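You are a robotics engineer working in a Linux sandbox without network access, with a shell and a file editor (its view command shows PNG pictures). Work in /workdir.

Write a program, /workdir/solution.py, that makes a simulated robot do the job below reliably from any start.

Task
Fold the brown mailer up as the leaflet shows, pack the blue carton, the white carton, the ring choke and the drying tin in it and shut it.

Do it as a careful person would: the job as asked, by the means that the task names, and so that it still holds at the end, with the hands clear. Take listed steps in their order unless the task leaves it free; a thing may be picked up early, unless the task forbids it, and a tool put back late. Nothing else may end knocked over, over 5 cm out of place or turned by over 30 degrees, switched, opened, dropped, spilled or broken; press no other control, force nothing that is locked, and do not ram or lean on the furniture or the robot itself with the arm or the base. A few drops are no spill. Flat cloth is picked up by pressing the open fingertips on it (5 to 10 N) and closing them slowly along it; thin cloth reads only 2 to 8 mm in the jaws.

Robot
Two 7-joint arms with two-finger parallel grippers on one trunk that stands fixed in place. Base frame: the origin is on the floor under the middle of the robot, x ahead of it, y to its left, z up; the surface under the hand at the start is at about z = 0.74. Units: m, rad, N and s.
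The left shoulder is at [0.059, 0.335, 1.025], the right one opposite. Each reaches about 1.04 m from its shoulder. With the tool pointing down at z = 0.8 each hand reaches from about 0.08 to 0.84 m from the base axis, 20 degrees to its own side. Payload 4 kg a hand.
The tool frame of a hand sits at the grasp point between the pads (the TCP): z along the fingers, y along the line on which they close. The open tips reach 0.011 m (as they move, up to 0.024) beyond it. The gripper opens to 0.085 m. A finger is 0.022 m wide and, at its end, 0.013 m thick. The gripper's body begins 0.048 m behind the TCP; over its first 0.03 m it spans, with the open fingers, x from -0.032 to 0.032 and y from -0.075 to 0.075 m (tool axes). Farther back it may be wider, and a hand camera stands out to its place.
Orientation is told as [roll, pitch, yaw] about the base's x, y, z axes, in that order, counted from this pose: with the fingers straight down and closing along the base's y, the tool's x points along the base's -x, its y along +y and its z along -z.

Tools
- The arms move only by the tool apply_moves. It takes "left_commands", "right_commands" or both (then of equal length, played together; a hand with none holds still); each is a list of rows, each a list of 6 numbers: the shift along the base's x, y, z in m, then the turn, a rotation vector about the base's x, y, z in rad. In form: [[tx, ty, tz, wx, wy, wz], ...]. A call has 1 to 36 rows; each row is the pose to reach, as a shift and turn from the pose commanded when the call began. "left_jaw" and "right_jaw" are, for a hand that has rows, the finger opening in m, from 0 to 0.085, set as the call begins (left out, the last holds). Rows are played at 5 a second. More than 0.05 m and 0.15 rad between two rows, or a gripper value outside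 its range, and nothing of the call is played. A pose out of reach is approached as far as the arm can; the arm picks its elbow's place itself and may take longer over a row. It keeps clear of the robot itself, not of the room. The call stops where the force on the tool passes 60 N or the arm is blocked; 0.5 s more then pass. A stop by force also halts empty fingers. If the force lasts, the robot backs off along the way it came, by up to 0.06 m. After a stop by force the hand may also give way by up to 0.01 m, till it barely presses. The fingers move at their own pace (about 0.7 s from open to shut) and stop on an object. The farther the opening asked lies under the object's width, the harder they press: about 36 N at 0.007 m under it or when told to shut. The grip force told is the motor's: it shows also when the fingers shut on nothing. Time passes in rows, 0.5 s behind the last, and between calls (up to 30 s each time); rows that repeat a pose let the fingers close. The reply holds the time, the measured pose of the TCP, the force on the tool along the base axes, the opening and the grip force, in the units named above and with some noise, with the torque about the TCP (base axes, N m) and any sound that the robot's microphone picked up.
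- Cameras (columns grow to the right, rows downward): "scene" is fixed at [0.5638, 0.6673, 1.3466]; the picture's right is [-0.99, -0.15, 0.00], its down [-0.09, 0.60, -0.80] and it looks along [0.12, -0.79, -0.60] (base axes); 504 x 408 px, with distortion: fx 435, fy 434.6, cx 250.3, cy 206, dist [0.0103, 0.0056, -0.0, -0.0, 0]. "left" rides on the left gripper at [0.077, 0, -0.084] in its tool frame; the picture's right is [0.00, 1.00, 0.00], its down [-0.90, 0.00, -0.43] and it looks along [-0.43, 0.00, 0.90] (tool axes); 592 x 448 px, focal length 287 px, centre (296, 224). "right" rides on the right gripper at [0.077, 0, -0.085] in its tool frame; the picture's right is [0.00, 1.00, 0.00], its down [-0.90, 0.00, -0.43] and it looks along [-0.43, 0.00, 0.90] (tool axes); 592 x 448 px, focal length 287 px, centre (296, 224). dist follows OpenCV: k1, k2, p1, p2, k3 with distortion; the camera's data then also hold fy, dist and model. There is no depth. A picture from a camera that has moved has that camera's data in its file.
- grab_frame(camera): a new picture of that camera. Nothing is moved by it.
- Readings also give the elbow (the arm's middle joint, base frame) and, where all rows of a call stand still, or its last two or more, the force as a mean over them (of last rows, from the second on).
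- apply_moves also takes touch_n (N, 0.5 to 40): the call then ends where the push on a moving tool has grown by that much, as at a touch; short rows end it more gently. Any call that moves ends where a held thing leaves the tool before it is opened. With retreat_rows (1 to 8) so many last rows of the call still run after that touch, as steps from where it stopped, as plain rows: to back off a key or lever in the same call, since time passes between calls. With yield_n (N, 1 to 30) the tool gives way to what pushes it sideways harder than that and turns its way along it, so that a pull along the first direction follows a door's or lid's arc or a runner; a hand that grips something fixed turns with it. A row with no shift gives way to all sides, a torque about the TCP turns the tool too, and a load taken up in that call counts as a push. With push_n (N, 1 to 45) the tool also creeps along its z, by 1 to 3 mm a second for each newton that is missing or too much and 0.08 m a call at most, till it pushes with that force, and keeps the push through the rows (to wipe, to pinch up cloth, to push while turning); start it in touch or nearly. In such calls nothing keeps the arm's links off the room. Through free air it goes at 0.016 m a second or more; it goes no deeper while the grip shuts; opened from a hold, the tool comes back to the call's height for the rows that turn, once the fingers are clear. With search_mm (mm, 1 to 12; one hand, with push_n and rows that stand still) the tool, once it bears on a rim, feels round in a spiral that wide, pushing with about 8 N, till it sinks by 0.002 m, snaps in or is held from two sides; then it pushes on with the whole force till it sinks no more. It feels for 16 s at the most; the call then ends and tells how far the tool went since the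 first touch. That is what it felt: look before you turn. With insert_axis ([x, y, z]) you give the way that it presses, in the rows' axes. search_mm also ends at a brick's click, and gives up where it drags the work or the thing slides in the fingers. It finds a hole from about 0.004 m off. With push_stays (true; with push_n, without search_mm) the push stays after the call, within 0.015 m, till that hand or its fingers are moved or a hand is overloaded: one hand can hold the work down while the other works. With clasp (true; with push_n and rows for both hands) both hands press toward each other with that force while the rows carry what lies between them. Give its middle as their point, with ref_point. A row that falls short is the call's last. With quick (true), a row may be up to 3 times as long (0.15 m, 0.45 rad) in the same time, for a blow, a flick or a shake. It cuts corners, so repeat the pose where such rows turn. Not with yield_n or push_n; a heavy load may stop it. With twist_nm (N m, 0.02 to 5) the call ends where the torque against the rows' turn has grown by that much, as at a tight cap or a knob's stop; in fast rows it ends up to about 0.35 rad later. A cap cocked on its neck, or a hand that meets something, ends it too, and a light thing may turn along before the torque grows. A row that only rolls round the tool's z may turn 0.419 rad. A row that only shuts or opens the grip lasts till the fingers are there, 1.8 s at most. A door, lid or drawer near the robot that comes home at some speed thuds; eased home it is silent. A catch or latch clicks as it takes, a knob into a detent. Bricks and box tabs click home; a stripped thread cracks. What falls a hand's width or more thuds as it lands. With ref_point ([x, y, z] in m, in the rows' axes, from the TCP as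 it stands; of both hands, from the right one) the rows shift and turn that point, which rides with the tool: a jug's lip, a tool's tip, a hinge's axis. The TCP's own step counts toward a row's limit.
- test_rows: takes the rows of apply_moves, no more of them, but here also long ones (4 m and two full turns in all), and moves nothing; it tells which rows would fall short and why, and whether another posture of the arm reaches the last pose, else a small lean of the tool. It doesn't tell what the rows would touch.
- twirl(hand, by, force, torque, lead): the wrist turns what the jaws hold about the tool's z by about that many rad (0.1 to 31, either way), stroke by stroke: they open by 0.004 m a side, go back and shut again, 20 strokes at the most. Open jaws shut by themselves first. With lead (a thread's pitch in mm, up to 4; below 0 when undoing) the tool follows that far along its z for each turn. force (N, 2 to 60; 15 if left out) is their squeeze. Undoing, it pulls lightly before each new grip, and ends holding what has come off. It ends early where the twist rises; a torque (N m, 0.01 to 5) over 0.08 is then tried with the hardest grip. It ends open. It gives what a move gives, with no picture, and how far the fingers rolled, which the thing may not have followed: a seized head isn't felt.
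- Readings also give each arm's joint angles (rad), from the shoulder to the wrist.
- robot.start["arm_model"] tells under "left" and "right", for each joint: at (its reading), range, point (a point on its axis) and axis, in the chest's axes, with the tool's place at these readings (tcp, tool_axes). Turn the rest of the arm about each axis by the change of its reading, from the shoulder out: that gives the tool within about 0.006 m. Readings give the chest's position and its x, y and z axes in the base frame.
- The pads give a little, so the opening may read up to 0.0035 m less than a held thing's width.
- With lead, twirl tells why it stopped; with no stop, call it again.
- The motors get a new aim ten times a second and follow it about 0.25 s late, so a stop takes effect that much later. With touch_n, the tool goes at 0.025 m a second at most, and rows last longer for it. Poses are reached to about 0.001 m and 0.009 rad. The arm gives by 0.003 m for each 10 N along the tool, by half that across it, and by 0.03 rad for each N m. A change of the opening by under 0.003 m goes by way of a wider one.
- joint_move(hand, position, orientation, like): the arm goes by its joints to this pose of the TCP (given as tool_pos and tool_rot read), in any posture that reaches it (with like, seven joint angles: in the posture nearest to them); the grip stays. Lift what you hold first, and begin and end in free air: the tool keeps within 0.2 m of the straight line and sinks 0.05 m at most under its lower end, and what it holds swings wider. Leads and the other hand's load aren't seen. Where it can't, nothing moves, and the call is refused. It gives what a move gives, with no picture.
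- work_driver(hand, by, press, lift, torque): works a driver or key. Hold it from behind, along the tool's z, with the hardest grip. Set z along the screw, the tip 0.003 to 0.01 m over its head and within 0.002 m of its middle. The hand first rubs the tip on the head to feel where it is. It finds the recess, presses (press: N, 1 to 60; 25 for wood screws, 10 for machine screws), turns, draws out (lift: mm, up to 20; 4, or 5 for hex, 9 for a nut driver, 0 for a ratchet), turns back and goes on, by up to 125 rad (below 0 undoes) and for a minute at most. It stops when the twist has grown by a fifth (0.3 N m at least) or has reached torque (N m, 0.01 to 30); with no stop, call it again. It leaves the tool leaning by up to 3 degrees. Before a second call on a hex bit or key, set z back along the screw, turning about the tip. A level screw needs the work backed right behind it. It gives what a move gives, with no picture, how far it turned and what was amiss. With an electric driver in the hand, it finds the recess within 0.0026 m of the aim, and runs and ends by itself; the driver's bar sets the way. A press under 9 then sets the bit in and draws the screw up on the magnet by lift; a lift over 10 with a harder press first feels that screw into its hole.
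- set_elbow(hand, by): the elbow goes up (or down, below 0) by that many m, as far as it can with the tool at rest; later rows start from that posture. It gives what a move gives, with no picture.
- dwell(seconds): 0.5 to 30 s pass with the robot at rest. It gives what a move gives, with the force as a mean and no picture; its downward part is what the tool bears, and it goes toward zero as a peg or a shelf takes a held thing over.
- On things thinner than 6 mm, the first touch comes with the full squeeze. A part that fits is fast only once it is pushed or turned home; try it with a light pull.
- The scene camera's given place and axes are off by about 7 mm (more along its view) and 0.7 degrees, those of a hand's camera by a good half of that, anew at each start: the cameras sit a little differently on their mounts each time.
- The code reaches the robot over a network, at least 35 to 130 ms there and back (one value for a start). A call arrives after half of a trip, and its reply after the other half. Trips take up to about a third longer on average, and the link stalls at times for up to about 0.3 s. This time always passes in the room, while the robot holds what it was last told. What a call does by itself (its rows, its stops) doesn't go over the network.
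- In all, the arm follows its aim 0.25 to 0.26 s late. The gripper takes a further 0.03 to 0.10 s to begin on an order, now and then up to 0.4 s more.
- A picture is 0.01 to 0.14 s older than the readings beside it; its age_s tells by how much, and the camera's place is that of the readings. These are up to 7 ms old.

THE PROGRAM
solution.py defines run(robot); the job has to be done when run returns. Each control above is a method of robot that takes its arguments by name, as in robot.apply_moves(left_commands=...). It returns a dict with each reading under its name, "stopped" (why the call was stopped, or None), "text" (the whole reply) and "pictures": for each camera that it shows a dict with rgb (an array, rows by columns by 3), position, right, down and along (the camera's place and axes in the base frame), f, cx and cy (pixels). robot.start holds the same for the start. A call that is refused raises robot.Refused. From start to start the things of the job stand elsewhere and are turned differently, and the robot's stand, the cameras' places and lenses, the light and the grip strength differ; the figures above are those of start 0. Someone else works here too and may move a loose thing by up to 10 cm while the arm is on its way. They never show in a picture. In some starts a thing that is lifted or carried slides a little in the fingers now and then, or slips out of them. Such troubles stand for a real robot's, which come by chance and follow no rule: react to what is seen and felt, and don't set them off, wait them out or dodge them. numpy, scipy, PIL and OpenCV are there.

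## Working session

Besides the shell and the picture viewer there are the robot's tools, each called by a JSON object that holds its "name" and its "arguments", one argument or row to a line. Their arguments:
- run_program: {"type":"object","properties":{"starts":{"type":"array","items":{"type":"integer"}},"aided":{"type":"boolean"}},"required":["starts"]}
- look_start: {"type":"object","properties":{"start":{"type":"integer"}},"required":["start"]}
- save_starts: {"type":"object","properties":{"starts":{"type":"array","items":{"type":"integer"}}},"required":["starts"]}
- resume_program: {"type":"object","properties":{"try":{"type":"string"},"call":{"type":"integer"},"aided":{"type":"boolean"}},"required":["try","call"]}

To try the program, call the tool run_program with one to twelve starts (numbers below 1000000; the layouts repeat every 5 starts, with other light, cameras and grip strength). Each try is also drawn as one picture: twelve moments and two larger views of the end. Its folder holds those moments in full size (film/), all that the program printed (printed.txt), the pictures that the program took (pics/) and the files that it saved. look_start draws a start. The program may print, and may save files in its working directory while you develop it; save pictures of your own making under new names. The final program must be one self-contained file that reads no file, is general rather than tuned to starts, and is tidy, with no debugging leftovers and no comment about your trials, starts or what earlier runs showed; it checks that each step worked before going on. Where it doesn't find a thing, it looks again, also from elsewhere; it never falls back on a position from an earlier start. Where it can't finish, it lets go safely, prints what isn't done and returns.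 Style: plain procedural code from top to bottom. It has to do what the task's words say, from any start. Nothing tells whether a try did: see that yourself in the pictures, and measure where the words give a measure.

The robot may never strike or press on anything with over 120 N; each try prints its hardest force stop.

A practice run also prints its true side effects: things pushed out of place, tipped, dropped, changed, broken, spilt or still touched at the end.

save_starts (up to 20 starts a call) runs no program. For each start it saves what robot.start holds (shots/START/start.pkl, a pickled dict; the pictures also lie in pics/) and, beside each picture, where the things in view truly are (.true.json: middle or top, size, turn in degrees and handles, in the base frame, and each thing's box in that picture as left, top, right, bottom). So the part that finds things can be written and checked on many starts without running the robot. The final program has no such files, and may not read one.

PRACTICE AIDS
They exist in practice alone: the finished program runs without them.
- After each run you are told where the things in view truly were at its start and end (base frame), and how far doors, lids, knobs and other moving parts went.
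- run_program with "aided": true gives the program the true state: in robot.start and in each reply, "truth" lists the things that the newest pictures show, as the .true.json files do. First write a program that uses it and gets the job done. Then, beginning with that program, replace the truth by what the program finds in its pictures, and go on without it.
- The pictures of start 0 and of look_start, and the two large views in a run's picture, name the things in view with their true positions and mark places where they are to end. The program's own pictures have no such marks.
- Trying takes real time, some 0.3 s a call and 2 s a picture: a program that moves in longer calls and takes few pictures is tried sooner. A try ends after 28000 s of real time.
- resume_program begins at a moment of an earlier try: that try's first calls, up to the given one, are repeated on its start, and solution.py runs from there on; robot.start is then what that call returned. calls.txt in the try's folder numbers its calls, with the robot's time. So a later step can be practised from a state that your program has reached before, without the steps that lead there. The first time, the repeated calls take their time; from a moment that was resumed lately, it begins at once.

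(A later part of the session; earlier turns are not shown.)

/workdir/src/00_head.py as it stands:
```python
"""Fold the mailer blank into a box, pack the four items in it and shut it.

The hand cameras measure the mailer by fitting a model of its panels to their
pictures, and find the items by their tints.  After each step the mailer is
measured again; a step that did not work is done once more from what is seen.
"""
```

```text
truly, at the end (base frame, m): brown mailer middle [0.559, -0.004, 0.741], turned -90.0 degrees; brown mailer right wall top middle [0.558, -0.1, 0.799], turned to 92.8 degrees (shut 90.0, open 0.0); brown mailer left wall top middle [0.559, 0.091, 0.799], turned to 92.2 degrees (shut 90.0, open 0.0); brown mailer left outer wall middle [0.559, 0.094, 0.771], turned to 89.5 degrees (shut 90.0, open 0.0); brown mailer right outer wall middle [0.558, -0.103, 0.771], turned to 89.5 degrees (shut 90.0, open 0.0); brown mailer left lid wing middle [0.559, 0.083, 0.776], turned to 89.1 degrees (shut 90.0, open 0.0); brown mailer right lid wing middle [0.558, -0.092, 0.776], turned to 88.9 degrees (shut 90.0, open 0.0); brown mailer right inner wall middle [0.558, -0.096, 0.771], turned to 86.5 degrees (shut 90.0, open 0.0); brown mailer lid middle [0.559, -0.004, 0.797], turned to 91.0 degrees (shut 90.0, open 0.0); brown mailer back wall middle [0.617, -0.004, 0.771], turned to 91.3 degrees (shut 90.0, open 0.0); brown mailer tuck flap middle [0.502, -0.004, 0.769], turned to 88.5 degrees (shut 90.0, open 0.0); brown mailer front wall middle [0.498, -0.004, 0.77], turned to 87.0 degrees (shut 90.0, open 0.0)
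truly, parts that move: brown mailer left inner wall turns from 90 (shut) to 0 (open) degrees: 0 at the start, 0 to 109.3 on the way, 87 at the end; brown mailer left wall top turns from 90 (shut) to 0 (open) degrees: 0 at the start, -0.2 to 99 on the way, 92.2 at the end; brown mailer left front ear turns from 90 (shut) to 0 (open) degrees: -0 at the start, -0 to 161.2 on the way, 89.5 at the end; brown mailer left outer wall turns from 90 (shut) to 0 (open) degrees: -0 at the start, -0.1 to 90.5 on the way, 89.5 at the end; brown mailer left back ear turns from 90 (shut) to 0 (open) degrees: 0 at the start, -4.5 to 154 on the way, 89.5 at the end; brown mailer right front ear turns from 90 (shut) to 0 (open) degrees: -0 at the start, -0 to 157.4 on the way, 89.5 at the end; brown mailer front wall turns from 90 (shut) to 0 (open) degrees: 0 at the start, -4.1 to 122 on the way, 87 at the end; brown mailer right inner wall turns from 90 (shut) to 0 (open) degrees: 0 at the start, 0 to 109.6 on the way, 86.5 at the end
Trying to fold up the back wall: the fingers missed the ring choke.
Trying to pack the white carton: (dropped).
Trying to pack the ring choke: (dropped).
Trying to pack the drying tin: a hand did not get through: stopped in row 1 (right hand): the arm was blocked 
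Trying to shut the lid: (lid again).
The mailer is folded, packed and shut.

start 87: the program ran to its end; ended at 1343 s after 605 calls; force stops 0; side effects: none; picture: runs/054_start87/film.png
truly, at the start (base frame, m): brown mailer middle [0.602, 0.003, 0.741], turned -96.0 degrees; blue carton middle [0.609, -0.319, 0.751], turned -85.0 degrees; brown mailer inside top [0.606, 0.002, 0.743], turned -96.0 degrees; white carton middle [0.649, 0.289, 0.751], turned -58.0 degrees; ring choke middle [0.727, 0.217, 0.75], turned -57.0 degrees; drying tin middle [0.731, -0.298, 0.75], turned -84.0 degrees; brown mailer left front ear middle [0.529, 0.133, 0.741], turned to -0.0 degrees (shut 90.0, open 0.0); brown mailer left wall top middle [0.62, 0.162, 0.741], turned to 0.0 degrees (shut 90.0, open 0.0); brown mailer left inner wall middle [0.623, 0.193, 0.741], turned to 0.0 degrees (shut 90.0, open 0.0); brown mailer left outer wall middle [0.616, 0.13, 0.741], turned to -0.0 degrees (shut 90.0, open 0.0); brown mailer right inner wall middle [0.581, -0.188, 0.741], turned to 0.0 degrees (shut 90.0, open 0.0); brown mailer right wall top middle [0.585, -0.156, 0.741], turned to 0.0 degrees (shut 90.0, open 0.0); brown mailer right front ear middle [0.503, -0.108, 0.741], turned to -0.0 degrees (shut 90.0, open 0.0); brown mailer right outer wall middle [0.588, -0.124, 0.741], turned to -0.0 degrees (shut 90.0, open 0.0); brown mailer front wall middle [0.515, 0.012, 0.741], turned to 0.0 degrees (shut 90.0, open 0.0); brown mailer left back ear middle [0.702, 0.114, 0.741], turned to 0.0 degrees (shut 90.0, open 0.0)
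truly, at the end (base frame, m): brown mailer middle [0.559, -0.001, 0.741], turned -89.0 degrees; blue carton middle [0.566, -0.058, 0.754], turned 3.0 degrees; brown mailer inside top [0.563, -0.001, 0.743], turned -89.0 degrees; white carton middle [0.567, 0.057, 0.754], turned 176.0 degrees; ring choke middle [0.541, 0.002, 0.753], turned -55.0 degrees; drying tin middle [0.59, -0.127, 0.757], turned 1.0 degrees; brown mailer left lid wing middle [0.622, 0.108, 0.858], turned to 0.7 degrees (shut 90.0, open 0.0); brown mailer right lid wing middle [0.626, -0.108, 0.858], turned to 0.0 degrees (shut 90.0, open 0.0); brown mailer right wall top middle [0.561, -0.096, 0.799], turned to 93.1 degrees (shut 90.0, open 0.0); brown mailer left wall top middle [0.557, 0.094, 0.799], turned to 92.8 degrees (shut 90.0, open 0.0); brown mailer right outer wall middle [0.561, -0.1, 0.771], turned to 89.5 degrees (shut 90.0, open 0.0); brown mailer left outer wall middle [0.557, 0.097, 0.771], turned to 89.5 degrees (shut 90.0, open 0.0); brown mailer left back ear middle [0.592, 0.095, 0.77], turned to 89.5 degrees (shut 90.0, open 0.0); brown mailer right inner wall middle [0.561, -0.093, 0.771], turned to 86.2 degrees (shut 90.0, open 0.0); brown mailer left inner wall middle [0.557, 0.09, 0.771], turned to 86.5 degrees (shut 90.0, open 0.0); brown mailer right front ear middle [0.527, -0.097, 0.77], turned to 89.5 degrees (shut 90.0, open 0.0)
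truly, parts that move: brown mailer left front ear turns from 90 (shut) to 0 (open) degrees: -0 at the start, -0 to 157.3 on the way, 89.5 at the end; brown mailer left wall top turns from 90 (shut) to 0 (open) degrees: 0 at the start, -0.1 to 98.8 on the way, 92.8 at the end; brown mailer left inner wall turns from 90 (shut) to 0 (open) degrees: 0 at the start, 0 to 109.1 on the way, 86.5 at the end; brown mailer left outer wall turns from 90 (shut) to 0 (open) degrees: -0 at the start, -0.1 to 90.5 on the way, 89.5 at the end; brown mailer right inner wall turns from 90 (shut) to 0 (open) degrees: 0 at the start, 0 to 109.5 on the way, 86.2 at the end; brown mailer right wall top turns from 90 (shut) to 0 (open) degrees: 0 at the start, -0.1 to 98.9 on the way, 93.1 at the end; brown mailer right front ear turns from 90 (shut) to 0 (open) degrees: -0 at the start, -0 to 156.5 on the way, 89.5 at the end; brown mailer right outer wall turns from 90 (shut) to 0 (open) degrees: -0 at the start, -0.1 to 90.5 on the way, 89.5 at the end
Trying to pack the blue carton: (dropped).
Trying to pack the white carton: (dropped).
Trying to pack the ring choke: (dropped).
Trying to pack the drying tin: (dropped).
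Trying to pack the drying tin: no hand can get at the drying tin.
Trying to pack the drying tin: the drying tin does not lie as it did.
Trying to pack the drying tin: the fingers missed the drying tin.
Trying to pack the drying tin: the fingers missed the drying tin.
Trying to pack the drying tin: no hand can get at the drying tin.
Trying to pack the drying tin: the fingers missed the drying tin.
Trying to pack the drying tin: the drying tin is not in the box.
Not done: pack the drying tin, fold in the right wing, fold in the left wing, shut the lid.

start 88: the program ran to its end; ended at 1157 s after 549 calls; force stops 0; side effects: none; picture: runs/054_start88/film.png
truly, at the start (base frame, m): brown mailer middle [0.608, 0.032, 0.741], turned -82.0 degrees; blue carton middle [0.524, -0.219, 0.751], turned -78.0 degrees; brown mailer inside top [0.612, 0.033, 0.743], turned -82.0 degrees; white carton middle [0.835, 0.248, 0.751], turned -58.0 degrees; ring choke middle [0.612, 0.37, 0.75], turned -106.0 degrees; drying tin middle [0.772, -0.231, 0.75], turned -69.0 degrees; brown mailer left front ear middle [0.505, 0.14, 0.741], turned to -0.0 degrees (shut 90.0, open 0.0); brown mailer left wall top middle [0.586, 0.191, 0.741], turned to 0.0 degrees (shut 90.0, open 0.0); brown mailer left inner wall middle [0.582, 0.222, 0.741], turned to 0.0 degrees (shut 90.0, open 0.0); brown mailer left outer wall middle [0.59, 0.159, 0.741], turned to -0.0 degrees (shut 90.0, open 0.0); brown mailer left back ear middle [0.677, 0.164, 0.741], turned to 0.0 degrees (shut 90.0, open 0.0); brown mailer front wall middle [0.521, 0.02, 0.741], turned to 0.0 degrees (shut 90.0, open 0.0); brown mailer right front ear middle [0.538, -0.099, 0.741], turned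 to -0.0 degrees (shut 90.0, open 0.0); brown mailer right inner wall middle [0.634, -0.158, 0.741], turned to 0.0 degrees (shut 90.0, open 0.0); brown mailer right wall top middle [0.629, -0.126, 0.741], turned to 0.0 degrees (shut 90.0, open 0.0); brown mailer right outer wall middle [0.625, -0.094, 0.741], turned to -0.0 degrees (shut 90.0, open 0.0)
truly, at the end (base frame, m): brown mailer middle [0.555, 0.005, 0.741], turned -92.0 degrees; blue carton middle [0.557, -0.053, 0.754], turned 177.0 degrees; brown mailer inside top [0.559, 0.005, 0.743], turned -92.0 degrees; white carton middle [0.56, 0.061, 0.754], turned -2.0 degrees; ring choke middle [0.537, 0.004, 0.753], turned -38.0 degrees; drying tin middle [0.598, -0.234, 0.757], turned 153.0 degrees; brown mailer left lid wing middle [0.62, 0.112, 0.858], turned to 0.9 degrees (shut 90.0, open 0.0); brown mailer right lid wing middle [0.614, -0.105, 0.858], turned to 0.0 degrees (shut 90.0, open 0.0); brown mailer left wall top middle [0.558, 0.1, 0.799], turned to 93.8 degrees (shut 90.0, open 0.0); brown mailer right wall top middle [0.552, -0.09, 0.799], turned to 93.3 degrees (shut 90.0, open 0.0); brown mailer left outer wall middle [0.558, 0.104, 0.771], turned to 89.5 degrees (shut 90.0, open 0.0); brown mailer right outer wall middle [0.552, -0.093, 0.771], turned to 89.5 degrees (shut 90.0, open 0.0); brown mailer left back ear middle [0.591, 0.099, 0.77], turned to 89.5 degrees (shut 90.0, open 0.0); brown mailer left inner wall middle [0.557, 0.097, 0.771], turned to 85.5 degrees (shut 90.0, open 0.0); brown mailer right inner wall middle [0.552, -0.086, 0.771], turned to 86.0 degrees (shut 90.0, open 0.0); brown mailer left front ear middle [0.524, 0.101, 0.77], turned to 89.5 degrees (shut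 90.0, open 0.0)
truly, parts that move: brown mailer left front ear turns from 90 (shut) to 0 (open) degrees: -0 at the start, -0 to 159.9 on the way, 89.5 at the end; brown mailer left wall top turns from 90 (shut) to 0 (open) degrees: 0 at the start, 0 to 99.1 on the way, 93.8 at the end; brown mailer left inner wall turns from 90 (shut) to 0 (open) degrees: 0 at the start, 0 to 99.6 on the way, 85.5 at the end; brown mailer left outer wall turns from 90 (shut) to 0 (open) degrees: -0 at the start, -0 to 90.4 on the way, 89.5 at the end; brown mailer left back ear turns from 90 (shut) to 0 (open) degrees: 0 at the start, -3.8 to 151.8 on the way, 89.5 at the end; brown mailer front wall turns from 90 (shut) to 0 (open) degrees: 0 at the start, -3.8 to 121.9 on the way, 88 at the end; brown mailer right front ear turns from 90 (shut) to 0 (open) degrees: -0 at the start, -0 to 159 on the way, 89.5 at the end; brown mailer right inner wall turns from 90 (shut) to 0 (open) degrees: 0 at the start, 0 to 99.5 on the way, 86 at the end
Trying to fold up the back wall: the fingers missed the blue carton.
Trying to pack the blue carton: (dropped).
Trying to pack the white carton: (dropped).
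Trying to pack the ring choke: (dropped).
Trying to pack the drying tin: (stood).
Trying to pack the drying tin: the drying tin is nowhere to be seen.
Trying to pack the drying tin: the drying tin is nowhere to be seen.
Trying to pack the drying tin: the drying tin is nowhere to be seen.
Trying to pack the drying tin: the drying tin is nowhere to be seen.
Trying to pack the drying tin: the drying tin is nowhere to be seen.
Trying to pack the drying tin: the drying tin is nowhere to be seen.
Trying to pack the drying tin: the drying tin is nowhere to be seen.
Not done: pack the drying tin, fold in the right wing, fold in the left wing, shut the lid.

start 89: the program ran to its end; ended at 1100 s after 511 calls; force stops 0; side effects: none; picture: runs/054_start89/film.png
truly, at the start (base frame, m): brown mailer middle [0.623, -0.05, 0.741], turned -75.0 degrees; blue carton middle [0.657, -0.327, 0.751], turned -86.0 degrees; brown mailer inside top [0.627, -0.049, 0.743], turned -75.0 degrees; white carton middle [0.665, 0.294, 0.751], turned -85.0 degrees; ring choke middle [0.595, 0.333, 0.75], turned -82.0 degrees; drying tin middle [0.754, -0.321, 0.75], turned -123.0 degrees; brown mailer right front ear middle [0.572, -0.19, 0.741], turned to -0.0 degrees (shut 90.0, open 0.0); brown mailer front wall middle [0.538, -0.074, 0.741], turned to 0.0 degrees (shut 90.0, open 0.0); brown mailer right outer wall middle [0.657, -0.173, 0.741], turned to -0.0 degrees (shut 90.0, open 0.0); brown mailer right wall top middle [0.666, -0.205, 0.741], turned to 0.0 degrees (shut 90.0, open 0.0); brown mailer left inner wall middle [0.572, 0.134, 0.741], turned to 0.0 degrees (shut 90.0, open 0.0); brown mailer right inner wall middle [0.674, -0.235, 0.741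], turned to 0.0 degrees (shut 90.0, open 0.0); brown mailer left wall top middle [0.58, 0.104, 0.741], turned to 0.0 degrees (shut 90.0, open 0.0); brown mailer left outer wall middle [0.589, 0.072, 0.741], turned to -0.0 degrees (shut 90.0, open 0.0); brown mailer left front ear middle [0.507, 0.043, 0.741], turned to -0.0 degrees (shut 90.0, open 0.0); brown mailer left back ear middle [0.674, 0.089, 0.741], turned to 0.0 degrees (shut 90.0, open 0.0)
truly, at the end (base frame, m): brown mailer left wall top middle [0.559, 0.089, 0.799], turned to 92.6 degrees (shut 90.0, open 0.0); brown mailer right wall top middle [0.553, -0.101, 0.799], turned to 92.3 degrees (shut 90.0, open 0.0); brown mailer left outer wall middle [0.559, 0.092, 0.771], turned to 89.5 degrees (shut 90.0, open 0.0); brown mailer right outer wall middle [0.553, -0.105, 0.771], turned to 89.5 degrees (shut 90.0, open 0.0); brown mailer left lid wing middle [0.558, 0.081, 0.776], turned to 89.0 degrees (shut 90.0, open 0.0); brown mailer right lid wing middle [0.553, -0.093, 0.776], turned to 89.4 degrees (shut 90.0, open 0.0); brown mailer right inner wall middle [0.553, -0.098, 0.771], turned to 87.0 degrees (shut 90.0, open 0.0); brown mailer lid middle [0.556, -0.006, 0.797], turned to 91.0 degrees (shut 90.0, open 0.0); brown mailer back wall middle [0.614, -0.008, 0.771], turned to 91.3 degrees (shut 90.0, open 0.0); brown mailer tuck flap middle [0.499, -0.005, 0.769], turned to 88.5 degrees (shut 90.0, open 0.0); brown mailer front wall middle [0.496, -0.005, 0.77], turned to 87.2 degrees (shut 90.0, open 0.0)
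truly, parts that move: brown mailer right front ear turns from 90 (shut) to 0 (open) degrees: -0 at the start, -0 to 158.7 on the way, 89.5 at the end; brown mailer front wall turns from 90 (shut) to 0 (open) degrees: 0 at the start, -3.7 to 123.1 on the way, 87.2 at the end; brown mailer right outer wall turns from 90 (shut) to 0 (open) degrees: -0 at the start, -0 to 90.5 on the way, 89.5 at the end; brown mailer right wall top turns from 90 (shut) to 0 (open) degrees: 0 at the start, -0.1 to 98.9 on the way, 92.3 at the end; brown mailer left inner wall turns from 90 (shut) to 0 (open) degrees: 0 at the start, 0 to 108.4 on the way, 86.6 at the end; brown mailer right inner wall turns from 90 (shut) to 0 (open) degrees: 0 at the start, 0 to 109.5 on the way, 87 at the end; brown mailer left wall top turns from 90 (shut) to 0 (open) degrees: 0 at the start, -0.2 to 99 on the way, 92.6 at the end; brown mailer left outer wall turns from 90 (shut) to 0 (open) degrees: -0 at the start, -0.1 to 90.5 on the way, 89.5 at the end
Trying to pack the blue carton: (dropped).
Trying to pack the blue carton: (dropped).
Trying to pack the white carton: (dropped).
Trying to pack the ring choke: (dropped).
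Trying to pack the drying tin: (dropped).
Trying to shut the lid: (lid again).
The mailer is folded, packed and shut.

start 90: the program ran to its end; ended at 747 s after 357 calls; force stops 0; side effects: none; picture: runs/054_start90/film.png
truly, at the start (base frame, m): brown mailer middle [0.61, -0.041, 0.741], turned -94.0 degrees; blue carton middle [0.639, -0.344, 0.751], turned -59.0 degrees; brown mailer inside top [0.614, -0.042, 0.743], turned -94.0 degrees; white carton middle [0.7, 0.284, 0.751], turned -94.0 degrees; ring choke middle [0.54, 0.218, 0.75], turned -106.0 degrees; drying tin middle [0.724, -0.274, 0.75], turned -81.0 degrees; brown mailer right inner wall middle [0.596, -0.233, 0.741], turned to 0.0 degrees (shut 90.0, open 0.0); brown mailer right wall top middle [0.598, -0.201, 0.741], turned to 0.0 degrees (shut 90.0, open 0.0); brown mailer left front ear middle [0.532, 0.086, 0.741], turned to -0.0 degrees (shut 90.0, open 0.0); brown mailer left inner wall middle [0.623, 0.15, 0.741], turned to 0.0 degrees (shut 90.0, open 0.0); brown mailer right front ear middle [0.514, -0.156, 0.741], turned to -0.0 degrees (shut 90.0, open 0.0); brown mailer right outer wall middle [0.6, -0.169, 0.741], turned to -0.0 degrees (shut 90.0, open 0.0); brown mailer left wall top middle [0.621, 0.118, 0.741], turned to 0.0 degrees (shut 90.0, open 0.0); brown mailer left outer wall middle [0.619, 0.086, 0.741], turned to -0.0 degrees (shut 90.0, open 0.0); brown mailer right back ear middle [0.687, -0.168, 0.741], turned to 0.0 degrees (shut 90.0, open 0.0); brown mailer front wall middle [0.522, -0.035, 0.741], turned to 0.0 degrees (shut 90.0, open 0.0)
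truly, at the end (base frame, m): brown mailer middle [0.558, 0.001, 0.741], turned -91.0 degrees; blue carton middle [0.561, -0.095, 0.812], turned -2.0 degrees; brown mailer inside top [0.562, 0.001, 0.743], turned -91.0 degrees; white carton middle [0.7, 0.284, 0.751], turned -94.0 degrees; ring choke middle [0.542, 0.34, 0.75], turned -106.0 degrees; drying tin middle [0.724, -0.274, 0.75], turned -81.0 degrees; brown mailer left lid wing middle [0.622, 0.108, 0.858], turned to 1.1 degrees (shut 90.0, open 0.0); brown mailer right lid wing middle [0.617, -0.109, 0.858], turned to 0.0 degrees (shut 90.0, open 0.0); brown mailer left wall top middle [0.56, 0.096, 0.799], turned to 93.6 degrees (shut 90.0, open 0.0); brown mailer right wall top middle [0.556, -0.094, 0.799], turned to 93.6 degrees (shut 90.0, open 0.0); brown mailer left outer wall middle [0.56, 0.1, 0.771], turned to 89.5 degrees (shut 90.0, open 0.0); brown mailer right outer wall middle [0.555, -0.097, 0.771], turned to 89.5 degrees (shut 90.0, open 0.0); brown mailer left back ear middle [0.594, 0.095, 0.77], turned to 89.5 degrees (shut 90.0, open 0.0); brown mailer left inner wall middle [0.56, 0.092, 0.771], turned to 85.7 degrees (shut 90.0, open 0.0); brown mailer left front ear middle [0.526, 0.097, 0.77], turned to 89.5 degrees (shut 90.0, open 0.0); brown mailer right inner wall middle [0.556, -0.09, 0.771], turned to 85.7 degrees (shut 90.0, open 0.0)
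truly, parts that move: brown mailer right inner wall turns from 90 (shut) to 0 (open) degrees: 0 at the start, 0 to 109.4 on the way, 85.7 at the end; brown mailer right wall top turns from 90 (shut) to 0 (open) degrees: 0 at the start, -0.1 to 98.8 on the way, 93.6 at the end; brown mailer left front ear turns from 90 (shut) to 0 (open) degrees: -0 at the start, -0 to 159.6 on the way, 89.5 at the end; brown mailer left inner wall turns from 90 (shut) to 0 (open) degrees: 0 at the start, 0 to 109.5 on the way, 85.7 at the end; brown mailer right front ear turns from 90 (shut) to 0 (open) degrees: -0 at the start, -0 to 161.8 on the way, 89.5 at the end; brown mailer right outer wall turns from 90 (shut) to 0 (open) degrees: -0 at the start, -0 to 90.5 on the way, 89.5 at the end; brown mailer left wall top turns from 90 (shut) to 0 (open) degrees: 0 at the start, -0.1 to 99 on the way, 93.6 at the end; brown mailer left outer wall turns from 90 (shut) to 0 (open) degrees: -0 at the start, -0 to 90.4 on the way, 89.5 at the end
Trying to pack the blue carton: (dropped).
Trying to pack the blue carton: the blue carton is nowhere to be seen.
Trying to pack the blue carton: the blue carton is nowhere to be seen.
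Trying to pack the blue carton: the blue carton is nowhere to be seen.
Trying to pack the blue carton: the blue carton is nowhere to be seen.
Trying to pack the blue carton: the blue carton is nowhere to be seen.
Trying to pack the blue carton: the blue carton is nowhere to be seen.
Trying to pack the blue carton: the blue carton is nowhere to be seen.
Not done: pack the blue carton, pack the white carton, pack the ring choke, pack the drying tin, fold in the r

start 91: the program ran to its end; ended at 1123 s after 528 calls; force stops 0; side effects: none; picture: runs/054_start91/film.png
truly, at the start (base frame, m): brown mailer middle [0.608, -0.044, 0.741], turned -81.0 degrees; blue carton middle [0.581, -0.362, 0.751], turned -110.0 degrees; brown mailer inside top [0.612, -0.043, 0.743], turned -81.0 degrees; white carton middle [0.77, 0.188, 0.751], turned -76.0 degrees; ring choke middle [0.559, 0.285, 0.75], turned -83.0 degrees; drying tin middle [0.793, -0.295, 0.75], turned -68.0 degrees; brown mailer right front ear middle [0.542, -0.178, 0.741], turned to -0.0 degrees (shut 90.0, open 0.0); brown mailer right inner wall middle [0.639, -0.233, 0.741], turned to 0.0 degrees (shut 90.0, open 0.0); brown mailer right wall top middle [0.634, -0.202, 0.741], turned to 0.0 degrees (shut 90.0, open 0.0); brown mailer right outer wall middle [0.629, -0.17, 0.741], turned to -0.0 degrees (shut 90.0, open 0.0); brown mailer left front ear middle [0.502, 0.061, 0.741], turned to -0.0 degrees (shut 90.0, open 0.0); brown mailer left inner wall middle [0.576, 0.145, 0.741], turned to 0.0 degrees (shut 90.0, open 0.0); brown mailer front wall middle [0.521, -0.058, 0.741], turned to 0.0 degrees (shut 90.0, open 0.0); brown mailer left wall top middle [0.582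, 0.114, 0.741], turned to 0.0 degrees (shut 90.0, open 0.0); brown mailer left outer wall middle [0.587, 0.082, 0.741], turned to -0.0 degrees (shut 90.0, open 0.0); brown mailer right back ear middle [0.713, -0.149, 0.741], turned to 0.0 degrees (shut 90.0, open 0.0)
truly, at the end (base frame, m): brown mailer left wall top middle [0.557, 0.09, 0.799], turned to 92.5 degrees (shut 90.0, open 0.0); brown mailer right wall top middle [0.56, -0.1, 0.799], turned to 93.0 degrees (shut 90.0, open 0.0); brown mailer left outer wall middle [0.557, 0.094, 0.771], turned to 89.5 degrees (shut 90.0, open 0.0); brown mailer right outer wall middle [0.56, -0.103, 0.771], turned to 89.5 degrees (shut 90.0, open 0.0); brown mailer left lid wing middle [0.557, 0.082, 0.776], turned to 89.1 degrees (shut 90.0, open 0.0); brown mailer right lid wing middle [0.56, -0.092, 0.776], turned to 89.3 degrees (shut 90.0, open 0.0); brown mailer right inner wall middle [0.56, -0.096, 0.771], turned to 86.3 degrees (shut 90.0, open 0.0); brown mailer lid middle [0.559, -0.005, 0.797], turned to 91.0 degrees (shut 90.0, open 0.0); brown mailer back wall middle [0.617, -0.004, 0.771], turned to 91.3 degrees (shut 90.0, open 0.0); brown mailer tuck flap middle [0.502, -0.006, 0.769], turned to 88.5 degrees (shut 90.0, open 0.0); brown mailer front wall middle [0.498, -0.006, 0.77], turned to 86.9 degrees (shut 90.0, open 0.0)
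truly, parts that move: brown mailer right front ear turns from 90 (shut) to 0 (open) degrees: -0 at the start, -0 to 158.6 on the way, 89.5 at the end; brown mailer right inner wall turns from 90 (shut) to 0 (open) degrees: 0 at the start, 0 to 109.1 on the way, 86.3 at the end; brown mailer right wall top turns from 90 (shut) to 0 (open) degrees: 0 at the start, -0.1 to 99.1 on the way, 93 at the end; brown mailer right outer wall turns from 90 (shut) to 0 (open) degrees: -0 at the start, -0 to 90.5 on the way, 89.5 at the end; brown mailer left front ear turns from 90 (shut) to 0 (open) degrees: -0 at the start, -0 to 161.6 on the way, 89.5 at the end; brown mailer left inner wall turns from 90 (shut) to 0 (open) degrees: 0 at the start, 0 to 109.2 on the way, 86.7 at the end; brown mailer front wall turns from 90 (shut) to 0 (open) degrees: 0 at the start, -3.7 to 121.5 on the way, 86.9 at the end; brown mailer left wall top turns from 90 (shut) to 0 (open) degrees: 0 at the start, -0.2 to 98.9 on the way, 92.5 at the end
Trying to pack the white carton: (stood).
Trying to pack the white carton: (dropped).
Trying to pack the ring choke: the ring choke slipped out of the fingers.
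Trying to pack the ring choke: the ring choke slipped out of the fingers.
Trying to pack the drying tin: (stood).
Trying to shut the lid: (lid again).
The mailer is folded, packed and shut.

start 92: the program ran to its end; ended at 1227 s after 580 calls; force stops 0; side effects: none; picture: runs/054_start92/film.png
truly, at the start (base frame, m): brown mailer middle [0.602, 0.003, 0.741], turned -96.0 degrees; blue carton middle [0.609, -0.319, 0.751], turned -85.0 degrees; brown mailer inside top [0.606, 0.003, 0.743], turned -96.0 degrees; white carton middle [0.649, 0.29, 0.751], turned -58.0 degrees; ring choke middle [0.727, 0.218, 0.75], turned -57.0 degrees; drying tin middle [0.731, -0.297, 0.75], turned -84.0 degrees; brown mailer left front ear middle [0.529, 0.133, 0.741], turned to -0.0 degrees (shut 90.0, open 0.0); brown mailer left inner wall middle [0.623, 0.194, 0.741], turned to 0.0 degrees (shut 90.0, open 0.0); brown mailer left wall top middle [0.62, 0.162, 0.741], turned to 0.0 degrees (shut 90.0, open 0.0); brown mailer right front ear middle [0.503, -0.108, 0.741], turned to -0.0 degrees (shut 90.0, open 0.0); brown mailer left outer wall middle [0.616, 0.13, 0.741], turned to -0.0 degrees (shut 90.0, open 0.0); brown mailer right inner wall middle [0.581, -0.187, 0.741], turned to 0.0 degrees (shut 90.0, open 0.0); brown mailer right wall top middle [0.585, -0.156, 0.741], turned to 0.0 degrees (shut 90.0, open 0.0); brown mailer right outer wall middle [0.588, -0.124, 0.741], turned to -0.0 degrees (shut 90.0, open 0.0); brown mailer front wall middle [0.515, 0.013, 0.741], turned to 0.0 degrees (shut 90.0, open 0.0); brown mailer left back ear middle [0.702, 0.114, 0.741], turned to 0.0 degrees (shut 90.0, open 0.0)
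truly, at the end (base frame, m): brown mailer middle [0.553, 0.005, 0.741], turned -90.0 degrees; blue carton middle [0.557, -0.051, 0.754], turned 180.0 degrees; brown mailer inside top [0.557, 0.005, 0.743], turned -90.0 degrees; white carton middle [0.554, 0.063, 0.754], turned -179.0 degrees; ring choke middle [0.536, 0.006, 0.753], turned 7.0 degrees; drying tin middle [0.595, -0.231, 0.757], turned 159.0 degrees; brown mailer right lid wing middle [0.614, -0.103, 0.858], turned to 0.0 degrees (shut 90.0, open 0.0); brown mailer left lid wing middle [0.611, 0.113, 0.858], turned to 1.0 degrees (shut 90.0, open 0.0); brown mailer right wall top middle [0.554, -0.091, 0.799], turned to 93.5 degrees (shut 90.0, open 0.0); brown mailer left wall top middle [0.552, 0.1, 0.799], turned to 92.8 degrees (shut 90.0, open 0.0); brown mailer right outer wall middle [0.554, -0.094, 0.771], turned to 89.5 degrees (shut 90.0, open 0.0); brown mailer left outer wall middle [0.552, 0.103, 0.771], turned to 89.5 degrees (shut 90.0, open 0.0); brown mailer right back ear middle [0.587, -0.09, 0.769], turned to 89.5 degrees (shut 90.0, open 0.0); brown mailer left back ear middle [0.585, 0.1, 0.769], turned to 89.5 degrees (shut 90.0, open 0.0); brown mailer right inner wall middle [0.553, -0.087, 0.771], turned to 85.8 degrees (shut 90.0, open 0.0); brown mailer left inner wall middle [0.552, 0.096, 0.771], turned to 86.5 degrees (shut 90.0, open 0.0)
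truly, parts that move: brown mailer left front ear turns from 90 (shut) to 0 (open) degrees: -0 at the start, -0 to 156.5 on the way, 89.5 at the end; brown mailer left inner wall turns from 90 (shut) to 0 (open) degrees: 0 at the start, 0 to 109.9 on the way, 86.5 at the end; brown mailer left wall top turns from 90 (shut) to 0 (open) degrees: 0 at the start, 0 to 99 on the way, 92.8 at the end; brown mailer right front ear turns from 90 (shut) to 0 (open) degrees: -0 at the start, -0 to 157 on the way, 89.5 at the end; brown mailer left outer wall turns from 90 (shut) to 0 (open) degrees: -0 at the start, -0 to 90.5 on the way, 89.5 at the end; brown mailer right inner wall turns from 90 (shut) to 0 (open) degrees: 0 at the start, 0 to 99.4 on the way, 85.8 at the end; brown mailer right wall top turns from 90 (shut) to 0 (open) degrees: 0 at the start, -0.1 to 98.9 on the way, 93.5 at the end; brown mailer right outer wall turns from 90 (shut) to 0 (open) degrees: -0 at the start, -0 to 90.5 on the way, 89.5 at the end
Trying to pack the blue carton: (dropped).
Trying to pack the white carton: (stood).
Trying to pack the white carton: (dropped).
Trying to pack the ring choke: (dropped).
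Trying to pack the drying tin: (stood).
Trying to pack the drying tin: the fingers missed the drying tin.
Trying to pack the drying tin: the fingers missed the drying tin.
Trying to pack the drying tin: the fingers missed the drying tin.
Trying to pack the drying tin: the fingers missed the drying tin.
Trying to pack the drying tin: the fingers missed the drying tin.
Trying to pack the drying tin: the fingers missed the drying tin.
Trying to pack the drying tin: the fingers missed the drying tin.
Not done: pack the drying tin, fold in the right wing, fold in the left wing, shut the lid.

start 93: the program ran to its end; ended at 1203 s after 550 calls; force stops 0; side effects: none; picture: runs/054_start93/film.png
truly, at the start (base frame, m): brown mailer middle [0.608, 0.032, 0.741], turned -82.0 degrees; blue carton middle [0.524, -0.219, 0.751], turned -78.0 degrees; brown mailer inside top [0.612, 0.033, 0.743], turned -82.0 degrees; white carton middle [0.835, 0.248, 0.751], turned -58.0 degrees; ring choke middle [0.612, 0.37, 0.75], turned -106.0 degrees; drying tin middle [0.772, -0.231, 0.75], turned -69.0 degrees; brown mailer left inner wall middle [0.582, 0.222, 0.741], turned to 0.0 degrees (shut 90.0, open 0.0); brown mailer left wall top middle [0.586, 0.191, 0.741], turned to 0.0 degrees (shut 90.0, open 0.0); brown mailer left outer wall middle [0.59, 0.159, 0.741], turned to -0.0 degrees (shut 90.0, open 0.0); brown mailer left front ear middle [0.505, 0.14, 0.741], turned to -0.0 degrees (shut 90.0, open 0.0); brown mailer right front ear middle [0.538, -0.099, 0.741], turned to -0.0 degrees (shut 90.0, open 0.0); brown mailer left back ear middle [0.677, 0.164, 0.741], turned to 0.0 degrees (shut 90.0, open 0.0); brown mailer right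 inner wall middle [0.634, -0.158, 0.741], turned to 0.0 degrees (shut 90.0, open 0.0); brown mailer right wall top middle [0.629, -0.126, 0.741], turned to 0.0 degrees (shut 90.0, open 0.0); brown mailer right outer wall middle [0.625, -0.094, 0.741], turned to -0.0 degrees (shut 90.0, open 0.0); brown mailer front wall middle [0.521, 0.02, 0.741], turned to 0.0 degrees (shut 90.0, open 0.0)
truly, at the end (base frame, m): brown mailer left wall top middle [0.561, 0.104, 0.799], turned to 93.4 degrees (shut 90.0, open 0.0); brown mailer right wall top middle [0.557, -0.086, 0.799], turned to 92.6 degrees (shut 90.0, open 0.0); brown mailer left outer wall middle [0.561, 0.108, 0.771], turned to 89.5 degrees (shut 90.0, open 0.0); brown mailer right outer wall middle [0.556, -0.089, 0.771], turned to 89.5 degrees (shut 90.0, open 0.0); brown mailer left lid wing middle [0.56, 0.096, 0.776], turned to 89.7 degrees (shut 90.0, open 0.0); brown mailer left inner wall middle [0.561, 0.1, 0.771], turned to 85.9 degrees (shut 90.0, open 0.0); brown mailer right lid wing middle [0.557, -0.078, 0.776], turned to 88.9 degrees (shut 90.0, open 0.0); brown mailer right inner wall middle [0.557, -0.082, 0.771], turned to 86.7 degrees (shut 90.0, open 0.0); brown mailer lid middle [0.559, 0.009, 0.797], turned to 91.0 degrees (shut 90.0, open 0.0); brown mailer back wall middle [0.617, 0.008, 0.771], turned to 91.3 degrees (shut 90.0, open 0.0); brown mailer tuck flap middle [0.502, 0.01, 0.769], turned to 88.5 degrees (shut 90.0, open 0.0); brown mailer front wall middle [0.498, 0.01, 0.77], turned to 87.4 degrees (shut 90.0, open 0.0)
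truly, parts that move: brown mailer left inner wall turns from 90 (shut) to 0 (open) degrees: 0 at the start, 0 to 108.8 on the way, 85.9 at the end; brown mailer left wall top turns from 90 (shut) to 0 (open) degrees: 0 at the start, -0.1 to 98.8 on the way, 93.4 at the end; brown mailer left outer wall turns from 90 (shut) to 0 (open) degrees: -0 at the start, -0.1 to 90.4 on the way, 89.5 at the end; brown mailer left front ear turns from 90 (shut) to 0 (open) degrees: -0 at the start, -0 to 159.1 on the way, 89.5 at the end; brown mailer right front ear turns from 90 (shut) to 0 (open) degrees: -0 at the start, -0 to 158.9 on the way, 89.5 at the end; brown mailer left back ear turns from 90 (shut) to 0 (open) degrees: 0 at the start, -3 to 152.7 on the way, 89.5 at the end; brown mailer right inner wall turns from 90 (shut) to 0 (open) degrees: 0 at the start, 0 to 109.4 on the way, 86.7 at the end; brown mailer right wall top turns from 90 (shut) to 0 (open) degrees: 0 at the start, -0.1 to 98.9 on the way, 92.6 at the end
Trying to pack the blue carton: (dropped).
Trying to pack the blue carton: (dropped).
Trying to pack the white carton: (dropped).
Trying to pack the ring choke: (dropped).
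Trying to pack the ring choke: (dropped).
Trying to pack the drying tin: (dropped).
Trying to shut the lid: (lid again).
The mailer is folded, packed and shut.
```

```bash
cd /workdir && cp clean_047.py solution.py && ls && wc -l src/*.py && cat dev/final.sh
```

```text
__pycache__
clean_047.py
dev
pics
runs
shots
solution.py
src
src_046
start0
    6 src/00_head.py
  248 src/10_motion.py
   64 src/20_mailer.py
  177 src/30_seeing.py
  172 src/40_items.py
  278 src/50_fold.py
  268 src/60_pack.py
   94 src/70_shut.py
  104 src/80_job.py
 1411 total
#!/bin/bash
# final.sh -> clean solution.py (no hooks, no notes)
cd /workdir; python3 - <<'P'
import glob,re
parts=[open(f).read().strip('\n') for f in sorted(glob.glob('src/[1-8]*.py'))]
s=open('src/00_head.py').read()+'\n'+'\n\n\n'.join(parts)+'\n'
s=re.sub(r'^ *note\(.*\n','',s,flags=re.M)
open('solution.py','w').write(s); compile(s,'solution.py','exec')
P
grep -n "note\|truth\|open(" solution.py; wc solution.py
```

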